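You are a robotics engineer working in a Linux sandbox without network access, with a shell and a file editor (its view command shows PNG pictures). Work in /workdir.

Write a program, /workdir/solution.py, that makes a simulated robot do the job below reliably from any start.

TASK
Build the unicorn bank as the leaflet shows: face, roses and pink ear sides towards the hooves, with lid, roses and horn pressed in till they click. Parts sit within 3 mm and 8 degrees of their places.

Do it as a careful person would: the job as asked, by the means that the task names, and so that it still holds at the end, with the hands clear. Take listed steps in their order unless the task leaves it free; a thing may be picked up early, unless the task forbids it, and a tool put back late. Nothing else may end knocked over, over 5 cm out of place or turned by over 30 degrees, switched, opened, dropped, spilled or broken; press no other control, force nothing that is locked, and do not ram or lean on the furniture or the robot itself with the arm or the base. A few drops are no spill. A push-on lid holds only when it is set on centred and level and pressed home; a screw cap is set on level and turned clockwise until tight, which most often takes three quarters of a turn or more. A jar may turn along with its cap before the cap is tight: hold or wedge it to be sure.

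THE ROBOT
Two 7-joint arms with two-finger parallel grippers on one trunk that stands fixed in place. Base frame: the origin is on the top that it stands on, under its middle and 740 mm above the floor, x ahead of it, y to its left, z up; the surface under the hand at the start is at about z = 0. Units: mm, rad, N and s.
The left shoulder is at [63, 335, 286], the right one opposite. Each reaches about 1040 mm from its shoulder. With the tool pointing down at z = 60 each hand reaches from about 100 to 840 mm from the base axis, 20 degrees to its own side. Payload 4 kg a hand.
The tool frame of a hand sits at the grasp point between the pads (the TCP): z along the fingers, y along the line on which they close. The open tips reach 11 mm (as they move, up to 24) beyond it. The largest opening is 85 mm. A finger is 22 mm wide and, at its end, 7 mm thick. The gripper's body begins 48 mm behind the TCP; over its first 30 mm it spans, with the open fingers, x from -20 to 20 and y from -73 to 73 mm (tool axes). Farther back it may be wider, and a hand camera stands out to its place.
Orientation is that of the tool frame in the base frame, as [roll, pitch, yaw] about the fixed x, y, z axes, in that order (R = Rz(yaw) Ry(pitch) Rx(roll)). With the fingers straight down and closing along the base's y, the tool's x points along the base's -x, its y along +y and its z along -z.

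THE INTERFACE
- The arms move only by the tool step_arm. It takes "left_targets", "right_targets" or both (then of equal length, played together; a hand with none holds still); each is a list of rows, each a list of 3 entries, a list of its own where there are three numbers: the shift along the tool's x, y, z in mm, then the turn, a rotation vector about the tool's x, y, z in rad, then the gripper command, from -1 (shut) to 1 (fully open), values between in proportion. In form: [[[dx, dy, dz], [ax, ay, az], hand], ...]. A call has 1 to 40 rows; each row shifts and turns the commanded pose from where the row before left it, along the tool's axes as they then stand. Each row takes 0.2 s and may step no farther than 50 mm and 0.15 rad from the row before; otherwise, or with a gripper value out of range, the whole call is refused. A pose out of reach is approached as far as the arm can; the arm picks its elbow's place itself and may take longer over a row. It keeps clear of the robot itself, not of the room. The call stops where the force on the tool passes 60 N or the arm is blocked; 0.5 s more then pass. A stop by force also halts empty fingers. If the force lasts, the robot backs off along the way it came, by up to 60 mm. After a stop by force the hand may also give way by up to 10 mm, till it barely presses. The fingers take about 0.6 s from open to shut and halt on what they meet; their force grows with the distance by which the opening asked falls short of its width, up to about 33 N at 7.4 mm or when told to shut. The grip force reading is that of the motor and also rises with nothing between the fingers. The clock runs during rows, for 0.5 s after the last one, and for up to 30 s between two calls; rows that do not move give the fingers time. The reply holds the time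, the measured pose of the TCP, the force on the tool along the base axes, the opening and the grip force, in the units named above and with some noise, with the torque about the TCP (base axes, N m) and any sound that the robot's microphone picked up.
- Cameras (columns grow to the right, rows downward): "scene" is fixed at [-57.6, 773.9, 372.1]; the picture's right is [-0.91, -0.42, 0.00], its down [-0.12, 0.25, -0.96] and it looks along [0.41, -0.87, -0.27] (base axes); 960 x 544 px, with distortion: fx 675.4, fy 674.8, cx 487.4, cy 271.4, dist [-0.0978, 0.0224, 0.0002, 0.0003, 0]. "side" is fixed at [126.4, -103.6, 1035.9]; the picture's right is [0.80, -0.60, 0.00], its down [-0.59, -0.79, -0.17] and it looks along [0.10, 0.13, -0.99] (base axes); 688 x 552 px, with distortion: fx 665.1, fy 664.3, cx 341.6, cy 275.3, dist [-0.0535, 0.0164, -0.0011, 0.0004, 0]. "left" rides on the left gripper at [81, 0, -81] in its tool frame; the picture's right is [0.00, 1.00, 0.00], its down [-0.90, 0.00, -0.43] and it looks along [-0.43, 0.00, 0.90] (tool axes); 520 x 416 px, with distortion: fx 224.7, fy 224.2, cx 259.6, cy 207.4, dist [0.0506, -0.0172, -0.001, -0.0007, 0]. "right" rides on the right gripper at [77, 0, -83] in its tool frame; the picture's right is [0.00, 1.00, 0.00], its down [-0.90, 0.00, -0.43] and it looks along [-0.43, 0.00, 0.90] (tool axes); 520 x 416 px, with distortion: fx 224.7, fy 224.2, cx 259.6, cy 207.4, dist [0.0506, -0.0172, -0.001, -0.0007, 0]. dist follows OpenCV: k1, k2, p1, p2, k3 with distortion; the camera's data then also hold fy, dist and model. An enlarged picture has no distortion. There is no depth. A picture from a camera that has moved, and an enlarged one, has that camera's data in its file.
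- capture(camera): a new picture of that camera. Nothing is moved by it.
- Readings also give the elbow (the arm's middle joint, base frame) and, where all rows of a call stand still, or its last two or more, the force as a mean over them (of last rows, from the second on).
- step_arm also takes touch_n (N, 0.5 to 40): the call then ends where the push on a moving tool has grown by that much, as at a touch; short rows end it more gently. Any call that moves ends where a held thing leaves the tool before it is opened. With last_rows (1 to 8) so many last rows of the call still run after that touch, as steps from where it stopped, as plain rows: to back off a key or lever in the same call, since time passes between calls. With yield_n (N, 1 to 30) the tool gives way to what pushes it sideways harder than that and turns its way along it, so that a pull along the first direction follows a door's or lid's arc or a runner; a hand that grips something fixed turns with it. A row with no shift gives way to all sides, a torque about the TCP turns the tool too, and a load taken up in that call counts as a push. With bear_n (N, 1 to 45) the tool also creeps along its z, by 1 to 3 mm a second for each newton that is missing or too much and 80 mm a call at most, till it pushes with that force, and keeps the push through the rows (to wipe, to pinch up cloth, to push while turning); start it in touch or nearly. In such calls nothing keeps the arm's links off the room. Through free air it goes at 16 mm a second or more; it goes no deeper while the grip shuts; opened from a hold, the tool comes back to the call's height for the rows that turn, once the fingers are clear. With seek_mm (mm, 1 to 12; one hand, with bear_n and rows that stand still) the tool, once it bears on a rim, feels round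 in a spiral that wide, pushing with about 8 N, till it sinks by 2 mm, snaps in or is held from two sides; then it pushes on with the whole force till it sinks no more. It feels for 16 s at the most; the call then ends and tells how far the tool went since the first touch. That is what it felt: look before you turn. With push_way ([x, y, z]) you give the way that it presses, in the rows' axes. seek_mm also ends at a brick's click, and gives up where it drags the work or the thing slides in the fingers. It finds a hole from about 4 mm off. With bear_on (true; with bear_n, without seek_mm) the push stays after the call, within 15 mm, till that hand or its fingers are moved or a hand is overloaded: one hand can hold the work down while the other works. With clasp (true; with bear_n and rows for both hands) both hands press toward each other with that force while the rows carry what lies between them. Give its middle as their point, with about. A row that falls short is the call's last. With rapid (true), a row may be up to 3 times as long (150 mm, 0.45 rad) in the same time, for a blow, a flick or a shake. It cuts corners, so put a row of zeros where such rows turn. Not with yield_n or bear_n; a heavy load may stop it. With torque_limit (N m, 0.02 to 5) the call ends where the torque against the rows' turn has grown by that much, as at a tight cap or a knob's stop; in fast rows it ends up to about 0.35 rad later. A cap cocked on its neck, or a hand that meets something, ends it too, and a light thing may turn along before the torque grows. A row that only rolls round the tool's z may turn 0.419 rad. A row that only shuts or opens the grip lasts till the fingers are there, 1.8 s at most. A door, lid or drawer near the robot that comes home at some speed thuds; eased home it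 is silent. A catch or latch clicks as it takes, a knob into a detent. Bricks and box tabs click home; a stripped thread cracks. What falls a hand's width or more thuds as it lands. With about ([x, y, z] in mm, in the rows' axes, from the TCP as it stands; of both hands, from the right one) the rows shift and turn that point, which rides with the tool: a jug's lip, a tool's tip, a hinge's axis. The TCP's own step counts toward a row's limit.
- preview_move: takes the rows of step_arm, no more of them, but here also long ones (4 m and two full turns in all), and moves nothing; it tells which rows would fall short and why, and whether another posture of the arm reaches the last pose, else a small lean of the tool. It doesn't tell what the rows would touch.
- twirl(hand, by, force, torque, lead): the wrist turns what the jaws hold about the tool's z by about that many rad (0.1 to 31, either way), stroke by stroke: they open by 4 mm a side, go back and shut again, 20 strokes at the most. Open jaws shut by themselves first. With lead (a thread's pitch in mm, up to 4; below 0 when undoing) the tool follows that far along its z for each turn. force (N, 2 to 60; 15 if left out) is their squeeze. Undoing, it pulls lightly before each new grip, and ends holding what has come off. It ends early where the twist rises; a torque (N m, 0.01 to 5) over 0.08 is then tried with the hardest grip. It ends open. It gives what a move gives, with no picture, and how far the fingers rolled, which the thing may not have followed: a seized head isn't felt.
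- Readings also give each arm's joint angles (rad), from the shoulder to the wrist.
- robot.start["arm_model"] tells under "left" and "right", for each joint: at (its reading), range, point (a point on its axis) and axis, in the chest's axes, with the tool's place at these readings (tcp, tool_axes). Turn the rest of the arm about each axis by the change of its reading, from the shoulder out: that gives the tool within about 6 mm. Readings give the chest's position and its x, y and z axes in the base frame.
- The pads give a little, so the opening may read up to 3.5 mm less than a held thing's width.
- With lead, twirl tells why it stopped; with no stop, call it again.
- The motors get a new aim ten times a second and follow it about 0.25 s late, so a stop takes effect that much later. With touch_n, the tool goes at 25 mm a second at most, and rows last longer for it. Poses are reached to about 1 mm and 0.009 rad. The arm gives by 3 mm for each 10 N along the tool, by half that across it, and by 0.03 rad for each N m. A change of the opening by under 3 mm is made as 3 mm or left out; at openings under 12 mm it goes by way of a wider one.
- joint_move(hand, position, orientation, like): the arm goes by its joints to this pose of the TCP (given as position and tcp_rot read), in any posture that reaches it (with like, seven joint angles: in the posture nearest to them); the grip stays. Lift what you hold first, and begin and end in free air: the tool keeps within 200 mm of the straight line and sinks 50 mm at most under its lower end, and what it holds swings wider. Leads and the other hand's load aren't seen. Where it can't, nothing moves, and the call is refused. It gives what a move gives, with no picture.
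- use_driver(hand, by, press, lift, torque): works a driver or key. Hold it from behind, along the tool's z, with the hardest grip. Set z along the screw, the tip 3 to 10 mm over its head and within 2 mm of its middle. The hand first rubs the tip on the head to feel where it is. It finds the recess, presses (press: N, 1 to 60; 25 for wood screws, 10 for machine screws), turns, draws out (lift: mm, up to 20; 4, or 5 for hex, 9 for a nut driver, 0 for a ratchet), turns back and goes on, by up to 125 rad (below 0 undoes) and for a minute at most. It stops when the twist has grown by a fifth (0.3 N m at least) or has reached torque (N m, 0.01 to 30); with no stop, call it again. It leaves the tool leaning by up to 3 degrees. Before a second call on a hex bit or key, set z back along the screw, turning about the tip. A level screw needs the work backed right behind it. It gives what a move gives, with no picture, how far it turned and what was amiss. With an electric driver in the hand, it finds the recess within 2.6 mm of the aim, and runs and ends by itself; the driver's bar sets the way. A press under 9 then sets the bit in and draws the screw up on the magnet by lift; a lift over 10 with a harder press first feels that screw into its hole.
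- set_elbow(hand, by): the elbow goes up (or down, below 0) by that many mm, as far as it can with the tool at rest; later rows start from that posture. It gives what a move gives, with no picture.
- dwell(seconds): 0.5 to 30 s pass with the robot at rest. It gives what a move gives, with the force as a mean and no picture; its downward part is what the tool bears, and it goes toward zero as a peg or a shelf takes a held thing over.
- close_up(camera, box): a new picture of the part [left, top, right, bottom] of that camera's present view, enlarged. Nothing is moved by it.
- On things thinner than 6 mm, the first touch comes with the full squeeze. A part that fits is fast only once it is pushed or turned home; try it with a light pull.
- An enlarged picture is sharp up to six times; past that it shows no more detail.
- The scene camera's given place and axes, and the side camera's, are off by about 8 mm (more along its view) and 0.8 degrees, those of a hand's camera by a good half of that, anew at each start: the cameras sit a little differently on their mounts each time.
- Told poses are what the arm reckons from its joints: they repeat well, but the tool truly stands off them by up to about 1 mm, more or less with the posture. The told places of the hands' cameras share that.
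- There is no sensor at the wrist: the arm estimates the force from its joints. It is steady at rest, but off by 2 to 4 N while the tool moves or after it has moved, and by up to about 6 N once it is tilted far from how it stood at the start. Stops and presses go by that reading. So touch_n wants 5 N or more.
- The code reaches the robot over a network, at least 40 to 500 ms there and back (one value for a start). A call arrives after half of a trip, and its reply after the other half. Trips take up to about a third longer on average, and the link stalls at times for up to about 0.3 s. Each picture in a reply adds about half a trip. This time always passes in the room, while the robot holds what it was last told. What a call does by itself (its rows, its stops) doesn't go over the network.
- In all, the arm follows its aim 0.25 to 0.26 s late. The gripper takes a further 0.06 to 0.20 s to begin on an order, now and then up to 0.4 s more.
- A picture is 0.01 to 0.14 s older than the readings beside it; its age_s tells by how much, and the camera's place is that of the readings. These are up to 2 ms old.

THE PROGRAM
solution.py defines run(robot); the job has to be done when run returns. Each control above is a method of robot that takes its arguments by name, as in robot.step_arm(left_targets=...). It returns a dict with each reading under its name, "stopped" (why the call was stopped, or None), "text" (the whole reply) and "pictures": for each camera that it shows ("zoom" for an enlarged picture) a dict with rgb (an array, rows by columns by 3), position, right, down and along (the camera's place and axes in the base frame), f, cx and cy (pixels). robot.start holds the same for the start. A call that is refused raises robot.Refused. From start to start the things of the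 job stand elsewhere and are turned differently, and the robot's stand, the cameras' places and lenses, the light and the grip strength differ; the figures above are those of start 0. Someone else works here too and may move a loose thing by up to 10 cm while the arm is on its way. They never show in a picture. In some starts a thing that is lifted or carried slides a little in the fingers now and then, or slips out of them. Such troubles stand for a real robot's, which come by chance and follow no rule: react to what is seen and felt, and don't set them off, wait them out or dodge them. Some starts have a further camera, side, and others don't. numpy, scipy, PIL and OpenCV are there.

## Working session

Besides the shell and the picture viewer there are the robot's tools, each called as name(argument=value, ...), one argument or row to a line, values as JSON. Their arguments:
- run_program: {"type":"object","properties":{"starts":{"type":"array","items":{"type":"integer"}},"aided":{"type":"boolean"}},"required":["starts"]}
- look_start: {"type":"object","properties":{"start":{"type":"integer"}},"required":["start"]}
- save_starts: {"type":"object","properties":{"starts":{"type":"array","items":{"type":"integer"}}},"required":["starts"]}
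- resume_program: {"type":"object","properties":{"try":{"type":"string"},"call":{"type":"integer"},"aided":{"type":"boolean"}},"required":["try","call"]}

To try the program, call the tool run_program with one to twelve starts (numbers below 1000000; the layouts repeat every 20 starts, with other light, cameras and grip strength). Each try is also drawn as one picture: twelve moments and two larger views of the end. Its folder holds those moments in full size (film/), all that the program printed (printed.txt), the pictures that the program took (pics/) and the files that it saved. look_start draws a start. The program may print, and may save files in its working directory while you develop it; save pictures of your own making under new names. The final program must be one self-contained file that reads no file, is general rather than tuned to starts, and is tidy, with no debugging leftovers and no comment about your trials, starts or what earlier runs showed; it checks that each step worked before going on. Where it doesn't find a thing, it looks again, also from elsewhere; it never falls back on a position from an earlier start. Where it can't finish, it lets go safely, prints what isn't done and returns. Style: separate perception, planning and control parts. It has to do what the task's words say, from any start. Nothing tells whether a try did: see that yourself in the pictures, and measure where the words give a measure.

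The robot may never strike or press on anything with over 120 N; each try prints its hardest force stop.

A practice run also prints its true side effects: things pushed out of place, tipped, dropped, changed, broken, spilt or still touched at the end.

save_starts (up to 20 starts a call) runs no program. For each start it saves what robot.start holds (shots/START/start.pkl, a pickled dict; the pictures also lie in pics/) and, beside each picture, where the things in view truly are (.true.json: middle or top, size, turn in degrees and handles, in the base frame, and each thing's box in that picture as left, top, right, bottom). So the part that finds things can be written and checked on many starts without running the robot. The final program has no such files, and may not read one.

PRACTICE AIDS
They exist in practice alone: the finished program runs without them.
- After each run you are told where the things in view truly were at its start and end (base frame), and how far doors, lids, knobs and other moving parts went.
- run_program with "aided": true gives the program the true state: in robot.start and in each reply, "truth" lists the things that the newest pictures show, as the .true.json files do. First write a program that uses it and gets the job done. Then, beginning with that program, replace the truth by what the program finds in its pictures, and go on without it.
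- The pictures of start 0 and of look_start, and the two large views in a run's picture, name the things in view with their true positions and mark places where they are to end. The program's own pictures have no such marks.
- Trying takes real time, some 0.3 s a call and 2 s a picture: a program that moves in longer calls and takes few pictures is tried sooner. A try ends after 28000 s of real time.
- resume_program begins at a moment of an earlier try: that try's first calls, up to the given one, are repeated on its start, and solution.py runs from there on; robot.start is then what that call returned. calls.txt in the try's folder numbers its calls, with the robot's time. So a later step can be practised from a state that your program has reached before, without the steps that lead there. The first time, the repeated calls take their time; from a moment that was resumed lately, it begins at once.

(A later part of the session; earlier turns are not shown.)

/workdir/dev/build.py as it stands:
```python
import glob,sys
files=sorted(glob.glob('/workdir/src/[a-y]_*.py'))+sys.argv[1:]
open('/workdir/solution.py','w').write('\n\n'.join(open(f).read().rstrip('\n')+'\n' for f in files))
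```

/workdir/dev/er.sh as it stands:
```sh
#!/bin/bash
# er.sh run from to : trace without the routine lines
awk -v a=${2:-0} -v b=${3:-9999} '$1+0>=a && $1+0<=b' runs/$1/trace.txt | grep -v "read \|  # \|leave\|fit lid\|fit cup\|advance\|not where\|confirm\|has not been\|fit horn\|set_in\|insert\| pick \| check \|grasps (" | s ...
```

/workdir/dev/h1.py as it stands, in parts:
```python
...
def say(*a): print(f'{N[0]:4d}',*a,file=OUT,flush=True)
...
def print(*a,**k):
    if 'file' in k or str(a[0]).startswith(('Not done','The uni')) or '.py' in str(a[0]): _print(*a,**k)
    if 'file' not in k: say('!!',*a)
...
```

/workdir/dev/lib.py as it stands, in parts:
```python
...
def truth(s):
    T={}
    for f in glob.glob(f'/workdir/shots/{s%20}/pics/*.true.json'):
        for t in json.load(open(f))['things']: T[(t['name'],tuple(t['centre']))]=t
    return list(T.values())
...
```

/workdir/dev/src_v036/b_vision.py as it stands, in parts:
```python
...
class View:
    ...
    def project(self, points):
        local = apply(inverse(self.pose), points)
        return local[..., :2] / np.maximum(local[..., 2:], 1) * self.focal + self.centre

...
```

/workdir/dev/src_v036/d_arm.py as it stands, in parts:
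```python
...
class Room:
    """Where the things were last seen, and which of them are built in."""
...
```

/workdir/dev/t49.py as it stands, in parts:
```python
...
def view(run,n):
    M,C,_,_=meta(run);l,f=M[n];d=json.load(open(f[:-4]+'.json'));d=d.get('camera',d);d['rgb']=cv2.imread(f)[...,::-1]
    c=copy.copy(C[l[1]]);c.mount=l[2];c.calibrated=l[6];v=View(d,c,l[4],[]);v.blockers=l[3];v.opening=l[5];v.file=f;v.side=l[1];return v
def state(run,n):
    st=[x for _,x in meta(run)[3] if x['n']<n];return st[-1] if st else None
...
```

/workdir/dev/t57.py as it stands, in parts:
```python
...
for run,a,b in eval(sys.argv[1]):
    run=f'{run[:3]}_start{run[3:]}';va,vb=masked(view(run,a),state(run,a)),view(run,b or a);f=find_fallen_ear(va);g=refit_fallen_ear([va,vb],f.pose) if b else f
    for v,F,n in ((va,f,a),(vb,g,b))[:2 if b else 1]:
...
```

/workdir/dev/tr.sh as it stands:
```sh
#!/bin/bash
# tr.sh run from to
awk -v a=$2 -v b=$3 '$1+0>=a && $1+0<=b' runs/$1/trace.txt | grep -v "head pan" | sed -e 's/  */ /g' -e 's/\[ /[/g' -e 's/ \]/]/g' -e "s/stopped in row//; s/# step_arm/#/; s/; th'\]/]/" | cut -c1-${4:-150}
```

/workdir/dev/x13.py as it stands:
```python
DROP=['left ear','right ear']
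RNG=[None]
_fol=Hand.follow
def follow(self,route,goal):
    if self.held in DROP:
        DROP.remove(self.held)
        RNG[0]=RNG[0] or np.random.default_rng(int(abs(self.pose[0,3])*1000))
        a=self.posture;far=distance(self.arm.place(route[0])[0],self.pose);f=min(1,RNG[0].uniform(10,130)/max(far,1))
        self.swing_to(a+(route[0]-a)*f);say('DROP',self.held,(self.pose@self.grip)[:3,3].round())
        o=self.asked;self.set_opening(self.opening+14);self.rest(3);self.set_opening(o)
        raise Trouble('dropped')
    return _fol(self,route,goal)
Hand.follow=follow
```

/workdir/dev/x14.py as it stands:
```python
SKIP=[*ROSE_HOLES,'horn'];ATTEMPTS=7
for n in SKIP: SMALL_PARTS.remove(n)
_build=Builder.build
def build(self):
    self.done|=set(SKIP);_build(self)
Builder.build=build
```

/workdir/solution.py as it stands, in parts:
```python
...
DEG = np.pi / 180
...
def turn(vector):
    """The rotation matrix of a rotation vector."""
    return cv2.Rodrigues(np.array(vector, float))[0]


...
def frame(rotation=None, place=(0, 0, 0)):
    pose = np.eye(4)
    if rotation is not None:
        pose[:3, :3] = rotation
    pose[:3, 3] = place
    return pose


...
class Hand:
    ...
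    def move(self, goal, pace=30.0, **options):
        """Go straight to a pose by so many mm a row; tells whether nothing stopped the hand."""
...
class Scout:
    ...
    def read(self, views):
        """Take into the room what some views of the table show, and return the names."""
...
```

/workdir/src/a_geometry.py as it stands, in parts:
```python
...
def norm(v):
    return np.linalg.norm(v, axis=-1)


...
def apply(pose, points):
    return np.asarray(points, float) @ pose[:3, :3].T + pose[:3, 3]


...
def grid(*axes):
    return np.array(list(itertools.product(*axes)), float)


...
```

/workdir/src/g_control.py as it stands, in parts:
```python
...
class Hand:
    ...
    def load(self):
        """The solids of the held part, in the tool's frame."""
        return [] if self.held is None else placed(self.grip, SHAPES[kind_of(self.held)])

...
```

```bash
cd /workdir; python3 - <<'E'
s=open('dev/x13.py').read()
s=s.replace(";say('DROP'","\n        if LEAN: self.move(self.aim@frame(turn(X*RNG[0].choice(LEAN)*DEG)))\n        say('DROP'").replace("RNG=[None]","RNG=[None];LEAN=[-20,-10,0,10,20]")
open('dev/x13.py','w').write(s)
E
python3 dev/build.py dev/h1.py dev/x13.py dev/x14.py; python3 -m pyflakes solution.py 2>/dev/null | head
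```

```text
(no output)
```

run_program(
  starts=[41,42,43,51,47,48,49,54],
  aided=true,
)

```text
start 41: the program ran to its end; ended at 1029 s after 501 calls; force stops 0; side effects: none; picture: runs/037_start41/film.png
truly, at the start (base frame, mm): bank cup middle [320.0, -22.0, 45.0], turned -87.0 degrees; face sleeve middle [432.0, 310.0, 47.0], turned 62.0 degrees; foam ear middle [365.0, -200.0, 35.0], turned -90.0 degrees; foam ear middle [365.0, -255.0, 35.0], turned -90.0 degrees; maned bank lid middle [216.0, 209.0, 27.0], turned 157.0 degrees; peg rose middle [181.0, -289.0, 10.0], turned -20.0 degrees; peg rose middle [247.0, -298.0, 19.0], turned 14.0 degrees; peg rose middle [270.0, -136.0, 10.0], turned 5.0 degrees; peg horn middle [217.0, -248.0, 14.0], turned 178.0 degrees; leaflet middle [580.0, -84.0, 133.0], turned -100.0 degrees; bank first parts board middle [326.0, 194.0, 5.0], turned -86.0 degrees; bank second parts board middle [325.0, -255.0, 11.0], turned -90.0 degrees
truly, at the end (base frame, mm): bank cup middle [320.0, -21.0, 45.0], turned -87.0 degrees; face sleeve middle [328.0, -21.0, 47.0], turned -85.0 degrees; foam ear middle [336.0, 9.0, 109.0], turned -85.0 degrees; foam ear middle [339.0, -49.0, 109.0], turned -86.0 degrees; maned bank lid middle [329.0, -21.0, 100.0], turned -86.0 degrees; peg rose middle [181.0, -289.0, 10.0], turned -20.0 degrees; peg rose middle [247.0, -298.0, 19.0], turned 14.0 degrees; peg rose middle [270.0, -136.0, 10.0], turned 5.0 degrees; peg horn middle [216.0, -249.0, 14.0], turned -150.0 degrees; bank second parts board middle [325.0, -255.0, 11.0], turned -90.0 degrees
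The unicorn bank is built.

start 42: the program ran to its end; ended at 1673 s after 769 calls; force stops 0; side effects: none; picture: runs/037_start42/film.png
truly, at the start (base frame, mm): bank cup middle [275.0, 100.0, 45.0], turned -90.0 degrees; face sleeve middle [339.0, 427.0, 50.0], turned -177.0 degrees; foam ear middle [315.0, -50.0, 35.0], turned -90.0 degrees; foam ear middle [315.0, -105.0, 35.0], turned -90.0 degrees; maned bank lid middle [176.0, 253.0, 26.0], turned 105.0 degrees; peg rose middle [364.0, -194.0, 19.0], turned -74.0 degrees; peg rose middle [139.0, -20.0, 10.0], turned -142.0 degrees; peg rose middle [356.0, -242.0, 10.0], turned 10.0 degrees; peg horn middle [342.0, 10.0, 12.0], turned 50.0 degrees; leaflet middle [506.0, 79.0, 133.0], turned -88.0 degrees; bank second parts board middle [275.0, -105.0, 11.0], turned -90.0 degrees; bank first parts board middle [285.0, 328.0, 5.0], turned -88.0 degrees
truly, at the end (base frame, mm): bank cup middle [287.0, 117.0, 45.0], turned -79.0 degrees; face sleeve middle [296.0, 119.0, 47.0], turned -78.0 degrees; foam ear middle [310.0, 92.0, 108.0], turned -79.0 degrees; foam ear middle [298.0, 149.0, 108.0], turned -79.0 degrees; maned bank lid middle [295.0, 119.0, 99.0], turned -79.0 degrees; peg rose middle [264.0, -251.0, 10.0], turned -103.0 degrees; peg rose middle [139.0, -20.0, 10.0], turned -142.0 degrees; peg rose middle [356.0, -242.0, 10.0], turned 10.0 degrees; peg horn middle [352.0, 19.0, 8.0], turned 29.0 degrees
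The unicorn bank is built.

start 43: the program ran to its end; ended at 2023 s after 996 calls; force stops 0; side effects: none; picture: runs/037_start43/film.png
truly, at the start (base frame, mm): bank cup middle [334.0, 164.0, 45.0], turned -103.0 degrees; face sleeve middle [409.0, 302.0, 49.0], turned 168.0 degrees; foam ear middle [367.0, 5.0, 35.0], turned -92.0 degrees; foam ear middle [365.0, -50.0, 35.0], turned -92.0 degrees; maned bank lid middle [413.0, 462.0, 28.0], turned 43.0 degrees; peg rose middle [229.0, -69.0, 19.0], turned 6.0 degrees; peg rose middle [449.0, 200.0, 10.0], turned 58.0 degrees; peg rose middle [260.0, -130.0, 19.0], turned 68.0 degrees; peg horn middle [421.0, -53.0, 17.0], turned -87.0 degrees; bank second parts board middle [325.0, -48.0, 11.0], turned -92.0 degrees; bank first parts board middle [330.0, 390.0, 5.0], turned -95.0 degrees; leaflet middle [618.0, 178.0, 133.0], turned -89.0 degrees
truly, at the end (base frame, mm): bank cup middle [335.0, 165.0, 45.0], turned -102.0 degrees; face sleeve middle [343.0, 163.0, 47.0], turned -102.0 degrees; foam ear middle [346.0, 133.0, 108.0], turned -101.0 degrees; foam ear middle [358.0, 189.0, 108.0], turned -102.0 degrees; maned bank lid middle [343.0, 163.0, 99.0], turned -102.0 degrees; peg rose middle [146.0, -31.0, 10.0], turned 134.0 degrees; peg rose middle [449.0, 200.0, 10.0], turned 58.0 degrees; peg rose middle [151.0, -258.0, 10.0], turned 2.0 degrees; peg horn middle [116.0, -221.0, 8.0], turned -73.0 degrees; bank first parts board middle [330.0, 390.0, 5.0], turned -95.0 degrees
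The unicorn bank is built.

start 51: the program ran to its end; ended at 831 s after 366 calls; force stops 0; side effects: none; picture: runs/037_start51/film.png
truly, at the start (base frame, mm): bank cup middle [342.0, 30.0, 45.0], turned -90.0 degrees; face sleeve middle [383.0, 372.0, 47.0], turned 84.0 degrees; foam ear middle [365.0, -100.0, 35.0], turned -90.0 degrees; foam ear middle [365.0, -155.0, 35.0], turned -90.0 degrees; maned bank lid middle [223.0, 214.0, 28.0], turned -92.0 degrees; peg rose middle [184.0, -217.0, 10.0], turned 127.0 degrees; peg rose middle [204.0, -159.0, 14.0], turned -105.0 degrees; peg rose middle [443.0, -164.0, 14.0], turned 88.0 degrees; peg horn middle [406.0, -248.0, 17.0], turned -115.0 degrees; leaflet middle [576.0, 36.0, 133.0], turned -98.0 degrees; bank second parts board middle [325.0, -155.0, 11.0], turned -90.0 degrees; bank first parts board middle [292.0, 250.0, 5.0], turned -82.0 degrees
truly, at the end (base frame, mm): bank cup middle [342.0, 30.0, 45.0], turned -90.0 degrees; face sleeve middle [350.0, 29.0, 47.0], turned -89.0 degrees; foam ear middle [360.0, 58.0, 108.0], turned -90.0 degrees; foam ear middle [360.0, 0.0, 108.0], turned -92.0 degrees; maned bank lid middle [351.0, 30.0, 99.0], turned -90.0 degrees; peg rose middle [184.0, -217.0, 10.0], turned 127.0 degrees; peg rose middle [204.0, -159.0, 14.0], turned -105.0 degrees; peg rose middle [443.0, -164.0, 14.0], turned 88.0 degrees; peg horn middle [404.0, -248.0, 17.0], turned -115.0 degrees
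The unicorn bank is built.

start 47: the program ran to its end; ended at 957 s after 405 calls; force stops 0; side effects: none; picture: runs/037_start47/film.png
truly, at the start (base frame, mm): bank cup middle [325.0, -50.0, 45.0], turned -90.0 degrees; face sleeve middle [265.0, 261.0, 52.0], turned -86.0 degrees; foam ear middle [334.0, -170.0, 35.0], turned -84.0 degrees; foam ear middle [339.0, -224.0, 35.0], turned -84.0 degrees; maned bank lid middle [148.0, 97.0, 19.0], turned -168.0 degrees; peg rose middle [388.0, 162.0, 19.0], turned 31.0 degrees; peg rose middle [425.0, 6.0, 10.0], turned -123.0 degrees; peg rose middle [392.0, -315.0, 19.0], turned 108.0 degrees; peg horn middle [239.0, -352.0, 12.0], turned -46.0 degrees; leaflet middle [588.0, -61.0, 133.0], turned -97.0 degrees; bank first parts board middle [307.0, 175.0, 5.0], turned -77.0 degrees; bank second parts board middle [300.0, -228.0, 11.0], turned -84.0 degrees
truly, at the end (base frame, mm): bank cup middle [322.0, -30.0, 45.0], turned -81.0 degrees; face sleeve middle [330.0, -29.0, 47.0], turned -81.0 degrees; foam ear middle [334.0, 1.0, 108.0], turned -81.0 degrees; foam ear middle [344.0, -56.0, 108.0], turned -80.0 degrees; maned bank lid middle [330.0, -29.0, 99.0], turned -81.0 degrees; peg rose middle [388.0, 162.0, 19.0], turned 31.0 degrees; peg rose middle [425.0, 6.0, 10.0], turned -123.0 degrees; peg rose middle [392.0, -315.0, 19.0], turned 107.0 degrees; peg horn middle [238.0, -352.0, 12.0], turned -53.0 degrees; bank second parts board middle [300.0, -229.0, 11.0], turned -85.0 degrees
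The unicorn bank is built.

start 48: the program ran to its end; ended at 993 s after 520 calls; force stops 0; side effects: none; picture: runs/037_start48/film.png
truly, at the start (base frame, mm): bank cup middle [311.0, 158.0, 45.0], turned -112.0 degrees; face sleeve middle [326.0, 525.0, 48.0], turned 157.0 degrees; foam ear middle [365.0, 0.0, 35.0], turned -90.0 degrees; foam ear middle [365.0, -55.0, 35.0], turned -90.0 degrees; maned bank lid middle [235.0, 337.0, 28.0], turned -118.0 degrees; peg rose middle [451.0, -37.0, 10.0], turned 65.0 degrees; peg rose middle [195.0, 53.0, 10.0], turned -178.0 degrees; peg rose middle [455.0, 52.0, 10.0], turned -121.0 degrees; peg horn middle [500.0, -63.0, 8.0], turned -94.0 degrees; bank second parts board middle [325.0, -55.0, 11.0], turned -90.0 degrees; bank first parts board middle [313.0, 392.0, 5.0], turned -65.0 degrees; leaflet middle [608.0, 177.0, 133.0], turned -89.0 degrees
truly, at the end (base frame, mm): bank cup middle [309.0, 158.0, 45.0], turned -113.0 degrees; face sleeve middle [317.0, 155.0, 47.0], turned -113.0 degrees; foam ear middle [336.0, 178.0, 108.0], turned -113.0 degrees; foam ear middle [314.0, 124.0, 108.0], turned -111.0 degrees; maned bank lid middle [317.0, 155.0, 99.0], turned -113.0 degrees; peg rose middle [451.0, -37.0, 10.0], turned 65.0 degrees; peg rose middle [195.0, 53.0, 10.0], turned -178.0 degrees; peg rose middle [455.0, 52.0, 10.0], turned -121.0 degrees; peg horn middle [500.0, -63.0, 8.0], turned -94.0 degrees; bank first parts board middle [313.0, 392.0, 5.0], turned -65.0 degrees
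The unicorn bank is built.

start 49: the program ran to its end; ended at 1160 s after 561 calls; force stops 0; side effects: none; picture: runs/037_start49/film.png
truly, at the start (base frame, mm): bank cup middle [356.0, 21.0, 45.0], turned -91.0 degrees; face sleeve middle [444.0, 366.0, 48.0], turned -46.0 degrees; foam ear middle [338.0, -111.0, 35.0], turned -85.0 degrees; foam ear middle [343.0, -166.0, 35.0], turned -85.0 degrees; maned bank lid middle [372.0, 200.0, 28.0], turned -56.0 degrees; peg rose middle [460.0, -136.0, 10.0], turned -85.0 degrees; peg rose middle [187.0, -151.0, 10.0], turned 16.0 degrees; peg rose middle [197.0, -271.0, 10.0], turned -6.0 degrees; peg horn middle [155.0, -78.0, 8.0], turned -153.0 degrees; leaflet middle [614.0, 21.0, 133.0], turned -93.0 degrees; bank second parts board middle [303.0, -169.0, 11.0], turned -85.0 degrees; bank first parts board middle [322.0, 277.0, 5.0], turned -117.0 degrees
truly, at the end (base frame, mm): bank cup middle [356.0, 16.0, 45.0], turned -91.0 degrees; face sleeve middle [365.0, 15.0, 47.0], turned -91.0 degrees; foam ear middle [375.0, 45.0, 108.0], turned -91.0 degrees; foam ear middle [373.0, -13.0, 108.0], turned -93.0 degrees; maned bank lid middle [365.0, 16.0, 99.0], turned -92.0 degrees; peg rose middle [460.0, -136.0, 10.0], turned -85.0 degrees; peg rose middle [186.0, -152.0, 10.0], turned 14.0 degrees; peg rose middle [197.0, -271.0, 10.0], turned -6.0 degrees; peg horn middle [154.0, -77.0, 8.0], turned 171.0 degrees
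The unicorn bank is built.

start 54: the program ran to its end; ended at 1384 s after 591 calls; force stops 0; side effects: none; picture: runs/037_start54/film.png
truly, at the start (base frame, mm): bank cup middle [362.0, -35.0, 45.0], turned -91.0 degrees; face sleeve middle [408.0, 172.0, 52.0], turned -4.0 degrees; foam ear middle [339.0, -187.0, 35.0], turned -88.0 degrees; foam ear middle [341.0, -242.0, 35.0], turned -88.0 degrees; maned bank lid middle [219.0, 177.0, 28.0], turned -127.0 degrees; peg rose middle [382.0, -390.0, 10.0], turned -89.0 degrees; peg rose middle [240.0, -156.0, 19.0], turned 73.0 degrees; peg rose middle [321.0, -329.0, 19.0], turned 8.0 degrees; peg horn middle [291.0, -155.0, 17.0], turned 59.0 degrees; bank second parts board middle [301.0, -243.0, 11.0], turned -88.0 degrees; leaflet middle [617.0, -11.0, 133.0], turned -91.0 degrees; bank first parts board middle [319.0, 171.0, 5.0], turned -86.0 degrees
truly, at the end (base frame, mm): bank cup middle [362.0, -35.0, 45.0], turned -91.0 degrees; face sleeve middle [370.0, -35.0, 47.0], turned -91.0 degrees; foam ear middle [333.0, -87.0, 4.0], turned -98.0 degrees; foam ear middle [354.0, 361.0, 2.0], turned -165.0 degrees; maned bank lid middle [370.0, -36.0, 99.0], turned -91.0 degrees; peg rose middle [382.0, -390.0, 10.0], turned -89.0 degrees; peg rose middle [243.0, -150.0, 19.0], turned 70.0 degrees; peg rose middle [316.0, -326.0, 19.0], turned 6.0 degrees; peg horn middle [292.0, -150.0, 17.0], turned 93.0 degrees; bank second parts board middle [300.0, -239.0, 11.0], turned -91.0 degrees
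Not done: left ear, right ear.
```

```bash
cd /workdir; cat > dev/mv.py <<'E'
import sys,pickle,numpy as np
# mv.py run [names]: when things changed their places (true state)
T=pickle.load(open(f'/workdir/runs/{sys.argv[1]}/truth.pkl','rb'))[0];last={}
for n,things in T:
    for t in things:
        if not any(k in t['name'] for k in sys.argv[2].split(',')): continue
        c=np.array(t['centre']);L=last.setdefault(t['name'],[])
        if not any(np.linalg.norm(c-x[0])<3 for x in L): print(n,t['name'],c.astype(int).tolist(),t['yaw'],end=' | ');L.append([c,n])
print()
E
python3 dev/mv.py 037_start43 rose,horn,cup;python3 dev/mv.py 037_start42 rose,horn,cup;python3 dev/mv.py 037_start47 cup; bash dev/er.sh 037_start54 0 9999 110 | sed -n '/DROP/,$p' | head -90
```

```text
5 bank cup [334, 164, 45] -103.0 | 5 peg rose [229, -69, 19] 6.0 | 5 peg rose [449, 200, 10] 58.0 | 5 peg rose [260, -130, 19] 68.0 | 5 peg horn [421, -53, 17] -87.0 | 668 peg rose [146, -31, 10] 134.0 | 668 peg rose [207, -213, 9] -133.0 | 668 peg horn [202, -216, 39] -86.0 | 693 peg rose [205, -219, 11] -171.0 | 693 peg horn [116, -221, 8] -73.0 | 698 peg rose [202, -221, 11] -176.0 | 726 peg rose [198, -224, 11] -175.0 | 745 peg rose [195, -227, 11] -179.0 | 772 peg rose [192, -230, 11] 177.0 | 799 peg rose [190, -232, 10] 174.0 | 820 peg rose [188, -235, 10] 170.0 | 860 peg rose [183, -240, 9] 175.0 | 874 peg rose [181, -243, 9] 173.0 | 887 peg rose [178, -245, 9] 174.0 | 906 peg rose [151, -258, 10] 2.0 | 
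5 bank cup [275, 100, 45] -90.0 | 5 peg rose [364, -194, 19] -74.0 | 5 peg rose [139, -20, 10] -142.0 | 5 peg rose [356, -242, 10] 10.0 | 5 peg horn [342, 10, 12] 50.0 | 625 peg rose [311, -197, 19] -100.0 | 625 peg horn [349, 15, 8] -4.0 | 664 bank cup [287, 117, 45] -79.0 | 664 peg rose [264, -251, 10] -103.0 | 664 peg horn [352, 19, 8] 29.0 | 
6 bank cup [325, -50, 45] -90.0 | 167 bank cup [322, -30, 45] -82.0 | 
 138 DROP left [323. -86. 134.]
 141 !! left: dropped
 142 survey ['left']
 172 fit left [319. -87. 7.] yaw -98.9 tilt 95.2 0.65 [0.4 1.8 -1.8]
 175 fit left [319.3 -86.6 1.4] yaw -93.7 tilt 81.4 0.67 [0.2 1.4 0.6]
 177 fit left [319.2 -86.3 3.5] yaw -89.2 tilt 86.2 0.73 [0.2 1.3 -0.4]
 177 building None
 177 shifting None
 177 !! left: the right hand has no grasp for it
 182 fit left [319.9 -85.7 1.6] yaw -94.5 tilt 80.2 0.67 [-0.3 0.8 0.1]
 184 fit left [319.5 -85.5 3.9] yaw -90.3 tilt 86.3 0.72 [-0.1 0.6 -0.8]
 184 building None
 184 shifting None
 184 !! left: the left hand has no grasp for it
 189 fit left [319.7 -85.8 3.1] yaw -91.5 tilt 80.0 0.74 [-0.1 0.8 -1.5]
 191 fit left [319.4 -85.7 2.9] yaw -89.5 tilt 85.7 0.61 [0. 0.7 0.1]
 191 building None
 191 shifting None
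 191 !! left: the right hand has no grasp for it
 198 fit left [320.1 -85.7 2.] yaw -93.9 tilt 79.3 0.73 [-0.4 0.7 -0.6]
 200 fit left [319.5 -85.5 3.6] yaw -90.2 tilt 86.0 0.65 [-0. 0.5 -0.6]
 200 building None
 200 shifting None
 200 !! left: the left hand has no grasp for it
 205 fit left [319.9 -85.6 2.9] yaw -91.7 tilt 80.2 0.71 [-0.3 0.6 -1.2]
 207 fit left [319.6 -85.5 2.6] yaw -89.9 tilt 85.9 0.59 [-0.2 0.5 0.5]
 207 building None
 207 shifting None
 207 !! left: the right hand has no grasp for it
 209 fit right [340.3 -242.2 22.5] yaw -88.5 tilt 0.6 0.85 [0.8 0.1 -1.3]
 211 fit right [341.1 -242.4 20.4] yaw -92.1 tilt 0.8 0.66 [-0.1 0.5 0.9]
 213 grasp [2.34 0. 10.28] point [0.26 -0. -0.97] tilt 14
 223 DROP right [388. -131. 128.]
 226 !! right: dropped
 228 survey ['right']
 234 fit right [373.7 -133.2 5.8] yaw -52.3 tilt 83.9 0.95 [-0.2 -0.3 0.7]
 246 fit right [373.4 -133.8 4.9] yaw -53.3 tilt 85.0 0.94 [0. 0.2 1.9]
 248 fit right [374.4 -133.9 8.2] yaw -50.5 tilt 86.3 0.7 [-0.9 0.4 -1.]
 248 building None
 252 grasp [-2.11 -3.94 14.26] point [-0.48 -0.87 -0.06] tilt 0
 265 !! right: the fingers shut to 32.0 mm
 269 fit right [379.4 -127.2 1.1] yaw -85.4 tilt 80.0 0.92 [-0. 0. -1.5]
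 271 fit right [380.1 -127.4 2.9] yaw -82.1 tilt 90.6 0.77 [-0.5 0.1 -0.7]
 271 building None
 274 grasp [-7.07 -4.39 13.83] point [-0.01 -1. 0.01] tilt 0
 284 lay_down right
 287 !! right: it has left the fingers
 289 survey ['right']
 291 !! right: the held thing left the tool
 292 survey ['right']
 297 fit right [288.9 -250.8 10.3] yaw -169.1 tilt 80.4 0.94 [-0.1 -0.2 -1.6]
 310 fit right [288.4 -251.3 10.3] yaw -163.3 tilt 74.9 0.93 [-0.1 0.5 -2.9]
 312 fit right [288.5 -251.3 10.] yaw -169.0 tilt 76.5 0.6 [-0.3 0.4 -2.2]
 312 building None
 314 grasp [8.16 1.39 14.8] point [0.68 -0.71 -0.19] tilt 40
 315 !! right: the right has moved
 321 fit left [319.9 -85.8 3.5] yaw -91.6 tilt 79.8 0.73 [-0.3 0.8 -1.9]
 324 fit left [319.6 -85.7 2.8] yaw -89.6 tilt 85.5 0.58 [-0.2 0.7 0.2]
 324 building None
 324 shifting None
 324 !! left: the right hand has no grasp for it
 329 fit left [319.3 -85.5 4.5] yaw -95.7 tilt 89.7 0.71 [0.1 0.6 -0.6]
 331 fit left [319.5 -85.5 3.7] yaw -90.0 tilt 86.6 0.72 [-0. 0.5 -0.5]
 331 building None
 331 shifting None
 331 !! left: the left hand has no grasp for it
 336 fit left [319.9 -85.8 2.9] yaw -91.5 tilt 80.0 0.73 [-0.3 0.8 -1.3]
 339 fit left [319.7 -85.8 3.3] yaw -88.3 tilt 85.3 0.64 [-0.2 0.7 -0.5]
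 339 building None
 339 shifting None
 339 !! left: the right hand has no grasp for it
 346 fit left [319.6 -85.4 2.2] yaw -93.5 tilt 79.6 0.73 [0. 0.5 -0.6]
 348 fit left [319.3 -85.4 3.8] yaw -89.8 tilt 86.9 0.76 [0.1 0.4 -0.5]
 348 building None
 348 shifting None
 348 !! left: the left hand has no grasp for it
 353 fit left [319.8 -86. 2.9] yaw -91.6 tilt 79.9 0.73 [-0.2 0.9 -1.3]
 356 fit left [319.5 -85.9 2.9] yaw -89.4 tilt 85.8 0.63 [-0.1 0.8 0.1]
 356 building None
 356 shifting None
 356 !! left: the right hand has no grasp for it
 363 fit left [319.7 -85.6 1.8] yaw -94.0 tilt 79.3 0.74 [-0. 0.6 -0.3]
 365 fit left [319.4 -85.5 3.8] yaw -89.9 tilt 86.8 0.77 [0.1 0.5 -0.6]
 365 building None
 365 shifting None
 365 !! left: the left hand has no grasp for it
 370 fit left [319.9 -85.9 3.2] yaw -91.7 tilt 79.9 0.72 [-0.3 0.9 -1.6]
 373 fit left [319.7 -85.8 3.1] yaw -88.6 tilt 85.4 0.63 [-0.2 0.7 -0.2]
 373 building None
 373 shifting None
```

```bash
cd /workdir; bash dev/er.sh 037_start54 375 9999 110 | grep -v "fit left\|None\|left: the .* hand has no" | head -70; echo; bash dev/er.sh 037_start43 600 700 110;  echo; bash dev/er.sh 037_start42 560 670 110; echo; bash dev/tr.sh 037_start47 120 170 | cut -c1-150
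```

```text
 378 fit right [288.1 -251.4 10.5] yaw -162.6 tilt 77.7 0.93 [0.1 0.3 -2.4]
 380 fit right [288.5 -252.3 11.4] yaw -163.5 tilt 90.6 0.75 [0.3 1. -0.2]
 382 grasp [7.52 -1.85 17.08] point [0.32 -0.94 0.1] tilt 20
 393 lay_down right
 396 !! right: it has left the fingers
 398 survey ['right']
 403 fit right [287.9 -246.4 10.4] yaw -163.5 tilt 79.8 0.94 [-0. -0.3 -1.8]
 416 fit right [286.9 -247.2 11.9] yaw -158.5 tilt 80.1 0.95 [0.6 0.4 -3.2]
 418 fit right [287.1 -247.7 12.] yaw -158.0 tilt 90.9 0.75 [0.7 0.8 -0.8]
 420 grasp [7.39 0.94 17.79] point [0.58 -0.78 0.24] tilt 40
 430 lay_down right
 439 fit right [0. 0. 0.] yaw 0.0 tilt 0.0 0.0 [333. -87. -9.8]
 439 survey ['right']
 443 fit right [287.8 -243.1 11.5] yaw -161.9 tilt 78.9 0.94 [0.1 -0.5 -3.2]
 455 fit right [287.1 -243.6 11.5] yaw -157.4 tilt 80.0 0.93 [0.4 -0.1 -2.9]
 457 fit right [287.4 -244.8 12.] yaw -158.1 tilt 91.2 0.68 [0.4 0.9 -0.8]
 458 grasp [7.36 1. 17.82] point [0.58 -0.78 0.24] tilt 40
 473 lay_down right
 474 !! right: the held thing left the tool
 476 survey ['right']
 481 fit right [252.3 -178.2 22.3] yaw -95.8 tilt 81.4 0.9 [0.3 0.4 -1.4]
 493 fit pink [240.2 -152.7 19.] yaw 10.0 tilt 85.9 [0.95 -0.31 0.07] 0.91 [0.4 0.4 -0.2]
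 495 fit right [252.3 -178.7 23.4] yaw -89.5 tilt 77.5 0.83 [0.2 0.3 -3.4]
 497 fit right [252.2 -178.9 21.8] yaw -92.3 tilt 89.0 0.59 [0.5 0.6 0.9]
 499 grasp [0.17 1.79 21.] point [0.11 -0.94 0.31] tilt 20
 510 lay_down right
 519 fit pink [239.9 -148.7 18.6] yaw 10.2 tilt 85.9 [0.94 -0.33 0.07] 0.93 [0.7 -0.5 0.3]
 521 fit right [215.5 -82.3 3.8] yaw -146.0 tilt 80.6 0.94 [0.2 0.1 -4.]
 523 fit right [215.7 -82.7 2.2] yaw -144.0 tilt 90.3 0.74 [0.1 0.4 -0.2]
 527 grasp [-0. 9.59 6.61] point [-0. -0.5 -0.87] tilt 60
 535 lay_down right
 541 !! right: it has left the fingers
 543 survey ['right']
 550 fit right [215.9 -85.3 7.3] yaw -147.8 tilt 92.9 0.95 [-0.4 1.9 -4.6]
 561 fit pink [240.4 -149. 18.6] yaw 9.9 tilt 86.1 [0.94 -0.33 0.07] 0.95 [0.3 -0.2 0.2]
 563 fit right [215.4 -83.5 1.6] yaw -143.8 tilt 76.1 0.93 [-0.1 0.4 -2.9]
 566 fit right [216. -84.3 2.4] yaw -144.5 tilt 90.5 0.73 [-0.1 1.1 -0.3]
 571 grasp [0. 9.59 6.61] point [-0. -0.5 -0.87] tilt 60
 579 lay_down right
 581 !! right: the held thing left the tool
 591 !! Not done: left, right.
 591 end

 606 fit right [364.9 -50.3 22.9] yaw -92.4 tilt 1.1 0.86 [1.4 0.3 -1.6]
 608 fit right [366.3 -50.4 21.] yaw -93.1 tilt 0.1 0.85 [-0.3 0.4 0.2]
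 610 grasp [-0. 0. 9.97] point [0. 0. -1.] tilt 0
 620 DROP right [379. -2. 95.]
 623 !! right: dropped
 625 survey ['right']
 631 fit right [376.9 2.4 14.5] yaw -100.9 tilt 89.0 0.94 [-1.3 -3.4 5.3]
 644 fit right [375.4 -1.3 19.5] yaw -95.2 tilt 75.1 0.93 [-0.3 -0.1 -3.1]
 646 fit right [375.3 -1.2 19.6] yaw -97.8 tilt 90.0 0.8 [0.3 0. 0.4]
 646 building None
 648 grasp [0.33 -3.74 22.85] point [0.03 -0.94 0.34] tilt 20
 660 lay_down left
 668 fit right [298.8 -226.4 20.2] yaw 130.5 tilt 66.1 0.64 [0.8 0.1 -3.8]
 671 fit right [298.6 -226.4 24.3] yaw 129.8 tilt 97.0 0.71 [0.1 -0.5 -0.6]
 671 building None
 675 grasp [-0. 7.17 3.66] point [-0. -0.77 -0.64] tilt 47
 685 lay_down left
 693 fit right [264.8 -251.4 36.9] yaw 122.0 tilt 79.8 0.93 [-0.1 0. -3.4]
 695 fit right [264.7 -251.5 36.5] yaw 120.8 tilt 97.0 0.71 [-0.1 0.1 1.2]
 695 building None
 697 grasp [-0. 7.87 4.31] point [-0. -0.71 -0.71] tilt 52
 698 !! right: the right has moved

x[1.5,0.,10.1] x[-1.5,-0.4,10.1] 
 567 peck True off [-0.2 -0.1 -0.3] open 21.6
 574 seated right ([-0. , -0.18, 0.45]), [-0.22, -0.07, -0.15]))
 580 seated right ([-0. , -0.26, 0.52]), [-0.42, -0.06, -0.06]))
 580 survey ['left']
 587 fit left [306.7 -88.8 13.9] yaw -13.6 tilt 101.4 0.95 [-0.1 -2.5 4.8]
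 598 fit left [306.6 -91. 17.3] yaw -12.8 tilt 101.3 0.94 [0.1 -0.3 1.4]
 600 fit left [306.7 -91.1 18.8] yaw -10.2 tilt 101.4 0.77 [-0. -0.2 -0.1]
 600 building None
 602 grasp [-3.41 -9.65 16.06] point [-0.33 -0.92 0.2] tilt 0
 618 lay_down right
 621 !! left: it has left the fingers
 623 survey ['left']
 628 fit left [300.6 -85.8 16.7] yaw 62.1 tilt 96.0 0.94 [-0.6 -2.9 5.7]
 639 fit left [293.9 -98.7 8.9] yaw 64.4 tilt 7.2 0.91 [-0.1 -0.6 -1.5]
 641 fit left [299.7 -89.3 23.] yaw 60.7 tilt 99.3 0.47 [0.3 0.4 0.2]
 641 building None
 643 grasp [-2.24 1.58 23.92] point [-0.89 0.15 0.43] tilt 20
 656 lay_down right
 659 !! left: it has left the fingers
 661 survey ['left']
 667 fit left [302.7 -99.7 16.5] yaw -44.6 tilt 103.6 0.94 [-0.3 -1.3 3.7]

 120 fit left ear [333.9 -168.4 22.9] yaw -84.2 tilt 1.1 0.85 [0.4 -1.6 -1.7]
 122 fit left ear [335.5 -168.1 19.6] yaw -84.4 tilt 0.7 0.71 [-1.4 -1.7 1.7]
 122 building_grasps (20, 2.7, 18) 0.1s
 122 pick right left ear [555s]
 124 grasp [2.34 0. 10.28] point [0.26 -0. -0.97] cam [0.97 -0. 0.26] tilt 14
 125 confirm [0. 0. 0.]
 130 leave right open 3.3 28.8 tips 29.2 [1.3 1.3 2.9]
 132 set_in right left ear [599s]
 134 DROP left ear [299. -104. 118.]
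 135 # ['heard: thud']
 137 !! left ear: dropped
 137 advance left left ear [613s]
 139 !! left ear: the left ear has not been seen
 139 survey ['left ear'] [622s]
 145 fit left ear [309.4 -110.5 3.] yaw -71.1 tilt 91.1 0.76 [-2.1 -1.3 1.3]
 152 read 6 blue [391 159 11]; board [307 176 0]; cup [334 -50 0] -89; horn [224 -373 14]; leaflet [496 -54 0]; left ear [309 -110 3]; pink [419 9 11]
 152 advance right left ear [691s]
 156 fit left ear [307.8 -111.9 3.2] yaw -86.3 tilt 83.4 0.79 [-0.4 0.2 -0.8]
 158 fit left ear [307.6 -111.9 3.8] yaw -85.5 tilt 90.1 0.67 [-0.3 0.3 0.3]
 158 building_grasps None 0.1s
 158 shifting_grasps (2, 6.9, 60) 1.0s
 158 pick right left ear [735s]
 159 !! left ear: no clear way for the right hand
 159 advance left left ear [743s]
 167 fit left ear [308.4 -110.5 2.6] yaw -94.4 tilt 81.8 0.73 [-0.9 -1.3 -0.5]
 170 fit left ear [308. -110.5 2.7] yaw -94.9 tilt 89.6 0.8 [-0.7 -0.3 -0.8]
 170 building_grasps None 0.1s
 170 shifting_grasps None 0.8s
 170 !! left ear: the left hand has no grasp for it
 170 advance right left ear [792s]
```

```bash
cd /workdir/dev; cat > t60.py <<'E'
from t49 import *
ims=[]
for run,n in eval(sys.argv[1]):
    run=f'{run[:3]}_start{run[3:]}';v=view(run,n);im=cv2.imread(v.file);st=state(run,n)
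    room=Room();room.poses={k:p for k,p in st['poses'].items() if k in('rack','cup')}
    for s in room.things():
        if s.radius: continue
        C=v.project(apply(s.pose,grid((-1,1),(-1,1),(-1,1))*s.half))
        for a in range(8):
            for b in (1,2,4):
                if not a&b: cv2.line(im,tuple(C[a].round().astype(int)),tuple(C[a|b].round().astype(int)),(0,255,0),1)
    cv2.putText(im,f"{n}",(5,20),0,.6,(0,0,255),2);ims.append(im)
while len(ims)%4: ims.append(ims[0]*0)
cv2.imwrite('v.png',cv2.resize(np.vstack([np.hstack(ims[i:i+4]) for i in range(0,len(ims),4)]),None,fx=.9,fy=.9,interpolation=cv2.INTER_AREA))
E
python3 t60.py "[('03743',644),('03743',646),('03743',668),('03743',693),('03742',598),('03742',600),('03742',641),('03754',175),('03754',177),('03754',246),('03754',380),('03754',523)]"
```

```text
(no output)
```

View /workdir/dev/v.png

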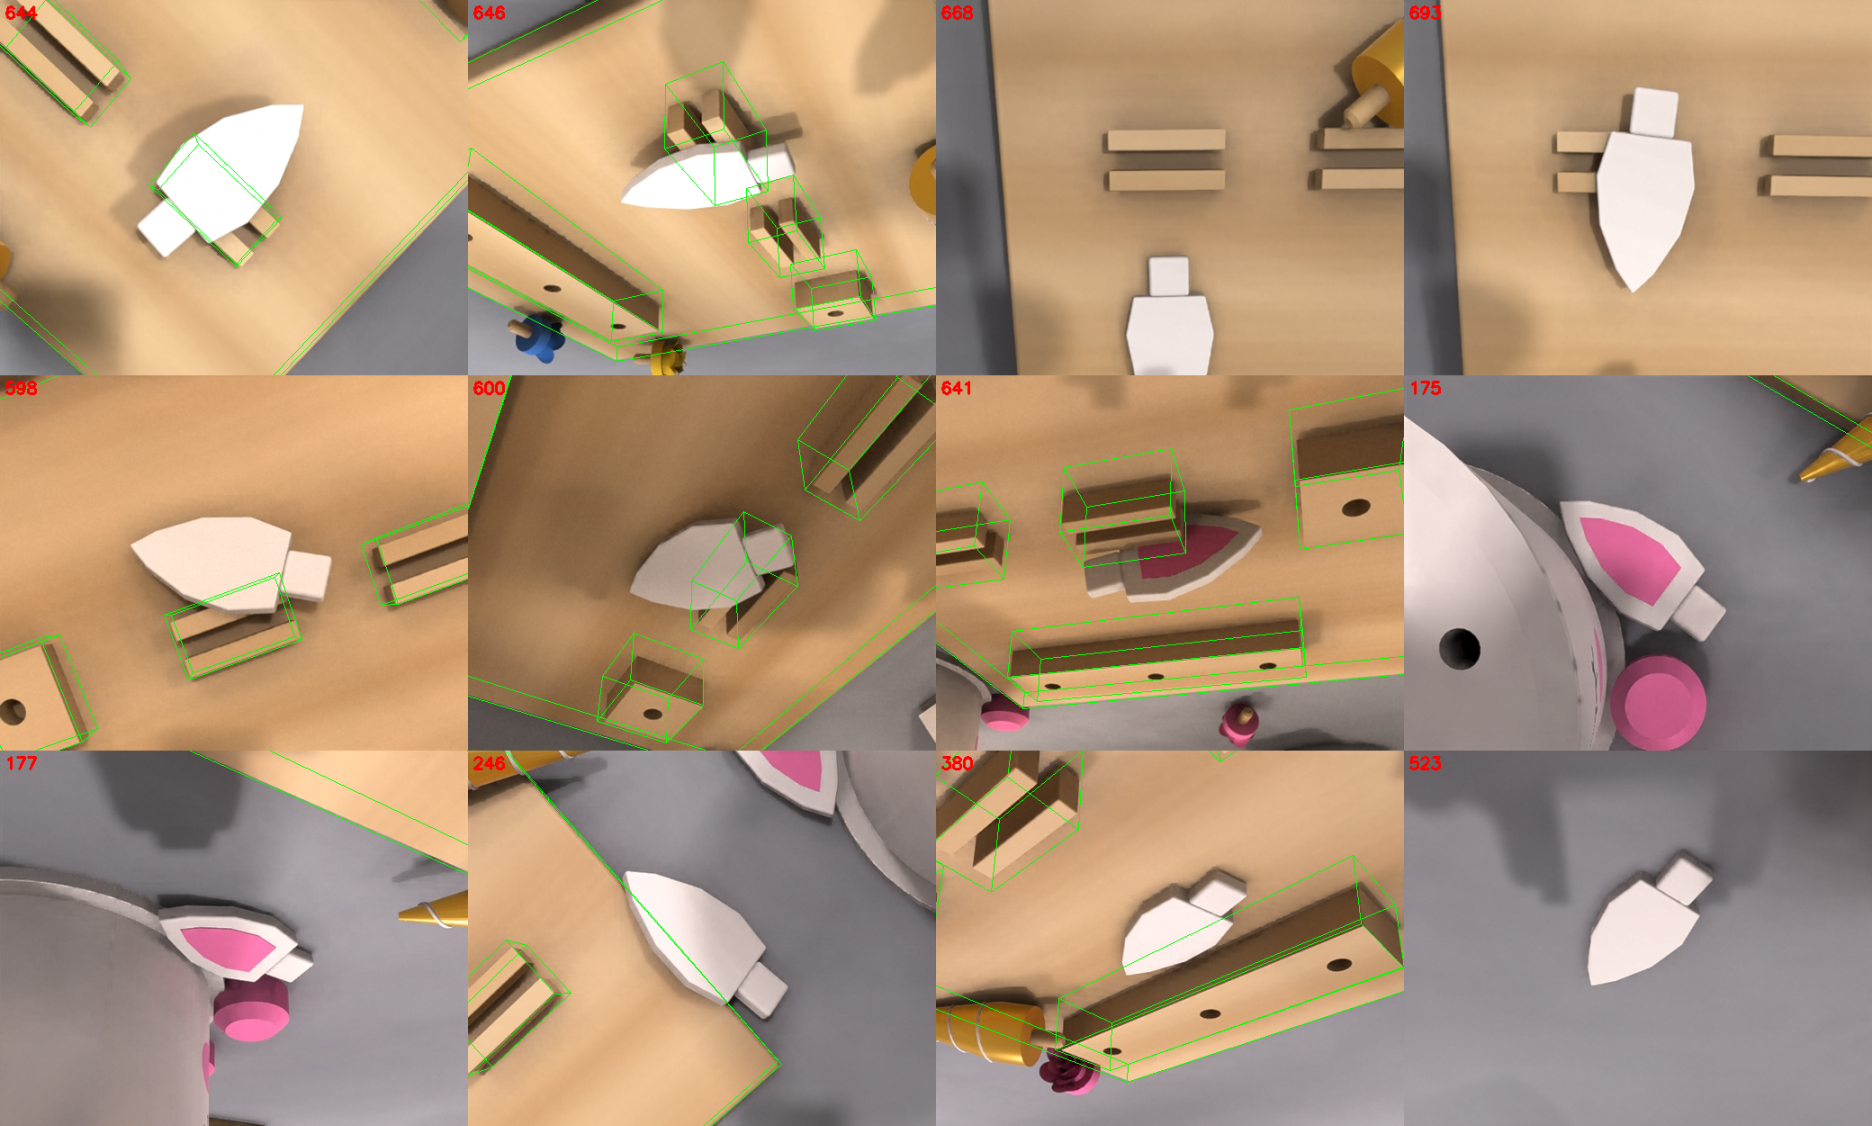

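```bash
cd /workdir; cat > dev/eg.py <<'E'
import sys,re,glob
for f in sorted(sum((glob.glob(f'/workdir/runs/{r}_start*/trace.txt') for r in sys.argv[1:]),[])):
    L=open(f).read().split('\n');cur=None
    for l in L:
        if re.search(r'\d+ pick \w+ (left|right) ear',l):
            if cur: print(cur)
            cur=f.split('/')[-2][-2:]+' '+l.split()[0]
        elif re.search(r'\d+ pick ',l):
            if cur: print(cur)
            cur=None
        elif cur:
            if ' grasp ' in l:
                v=[float(x) for x in re.findall(r'-?\d+\.?\d*',l)[1:]]
                if abs(v[4])<.01 and abs(v[5])>.8: cur=None;continue
                cur+=f' pt {v[3:6]} camz {v[8]} tilt {v[9]:.0f}'
            elif ' leave ' in l and 'op=' not in cur and 'END' not in cur: w=l.split();cur+=f' op={w[4]}/{w[5]}N tips {w[7]}'
            elif 'END' not in cur:
                if '!!' in l: cur+=' !!'+l.split(':',1)[1][:32]+' END'
                elif 'lay_down' in l: cur+=' lay'
                elif 'peck' in l: cur+='x' if 'False' in l else ' IN'
                elif 'sounded' in l: cur+=' s'+l.split()[-1]+' '
                elif ' held ' in l and 'thing' not in l: cur+=' h'+l.split()[-1]
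                elif ' fit ' in l and ' ear ' in l or ' check ' in l: cur+=' END'
    if cur: print(cur)
E
python3 dev/eg.py 037 | sed 's/ END//' | cut -c1-150; bash dev/tr.sh 037_start54 523 543 | cut -c1-170
```

```text
41 171 pt [-0.46, 0.88, 0.11] camz -0.21 tilt 0 op=48.8/2.9N tips 1.5 lay !! it has left the fingers
41 210 pt [-0.0, 1.0, 0.01] camz -0.08 tilt 0 op=49.3/3.2N tips 1.6 lay
41 234 pt [0.0, 0.5, -0.87] camz -0.5 tilt 60 op=21.6/9.7N tips 10.1 h0.26 !! the left ear does not show in t
41 260 pt [0.0, 0.64, -0.77] camz -0.64 tilt 51 op=22.0/10.0N tips 9.0 h0.76 h0.6 h0.63 s0.2 xxxxxxxx !! it does not go in
41 363 pt [-0.05, -1.0, 0.0] camz -0.04 tilt 0 op=48.8/3.2N tips 10.4 lay
41 389 pt [-0.0, -0.77, -0.64] camz 0.77 tilt 41 op=22.4/10.7N tips 7.9 lay
41 413 pt [0.0, 0.5, -0.87] camz -0.5 tilt 60 op=22.4/9.0N tips 10.0 h0.72 h0.61 s-0.6  IN
41 459 pt [0.0, 0.64, -0.77] camz -0.64 tilt 51 op=22.4/9.5N tips 9.0 h0.79 h0.83 s-0.5  IN
42 196 pt [0.0, -0.77, -0.64] camz 0.77 tilt 40 op=22.4/12.1N tips 16.8 lay
42 220 pt [0.0, -0.5, -0.87] camz -0.5 tilt 61 op=21.6/13.5N tips 9.8 lay
42 244 pt [0.0, -0.5, -0.87] camz -0.5 tilt 60 op=21.6/13.1N tips 9.7 lay
 523 fit right ear [215.7 -82.7 2.2] yaw -144.0 tilt 90.3 0.74 [0.1 0.4 -0.2]
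 523 building_grasps None 0.0s
 523 shifting_grasps (1, 3.3, 32) 0.0s
 523 pick right right ear [2359s]
 527 grasp [-0. 9.59 6.61] point [-0. -0.5 -0.87] cam [-0. 0.87 -0.5] tilt 60
 528 confirm [0. 0. 0.]
 531 # [' 11 (right hand): TOUCH; t']
 533 leave right open 22.4 8.0 tips 10.3 [1.1 0.7 2.8]
 535 # [' 3 (right hand): the held thing left the tool; the commanded pose is now the measured one']
 535 lay_down right [2399s]
 541 !! right ear: it has left the fingers
 541 leave right open 18.9 0.1 tips 16.2 [0.1 0.3 -1.]
 543 survey ['right ear'] [2437s]Traceback (most recent call last):
  File "/workdir/dev/eg.py", line 14, in <module>
    if abs(v[4])<.01 and abs(v[5])>.8: cur=None;continue
           ~^^^
IndexError: list index out of range
```

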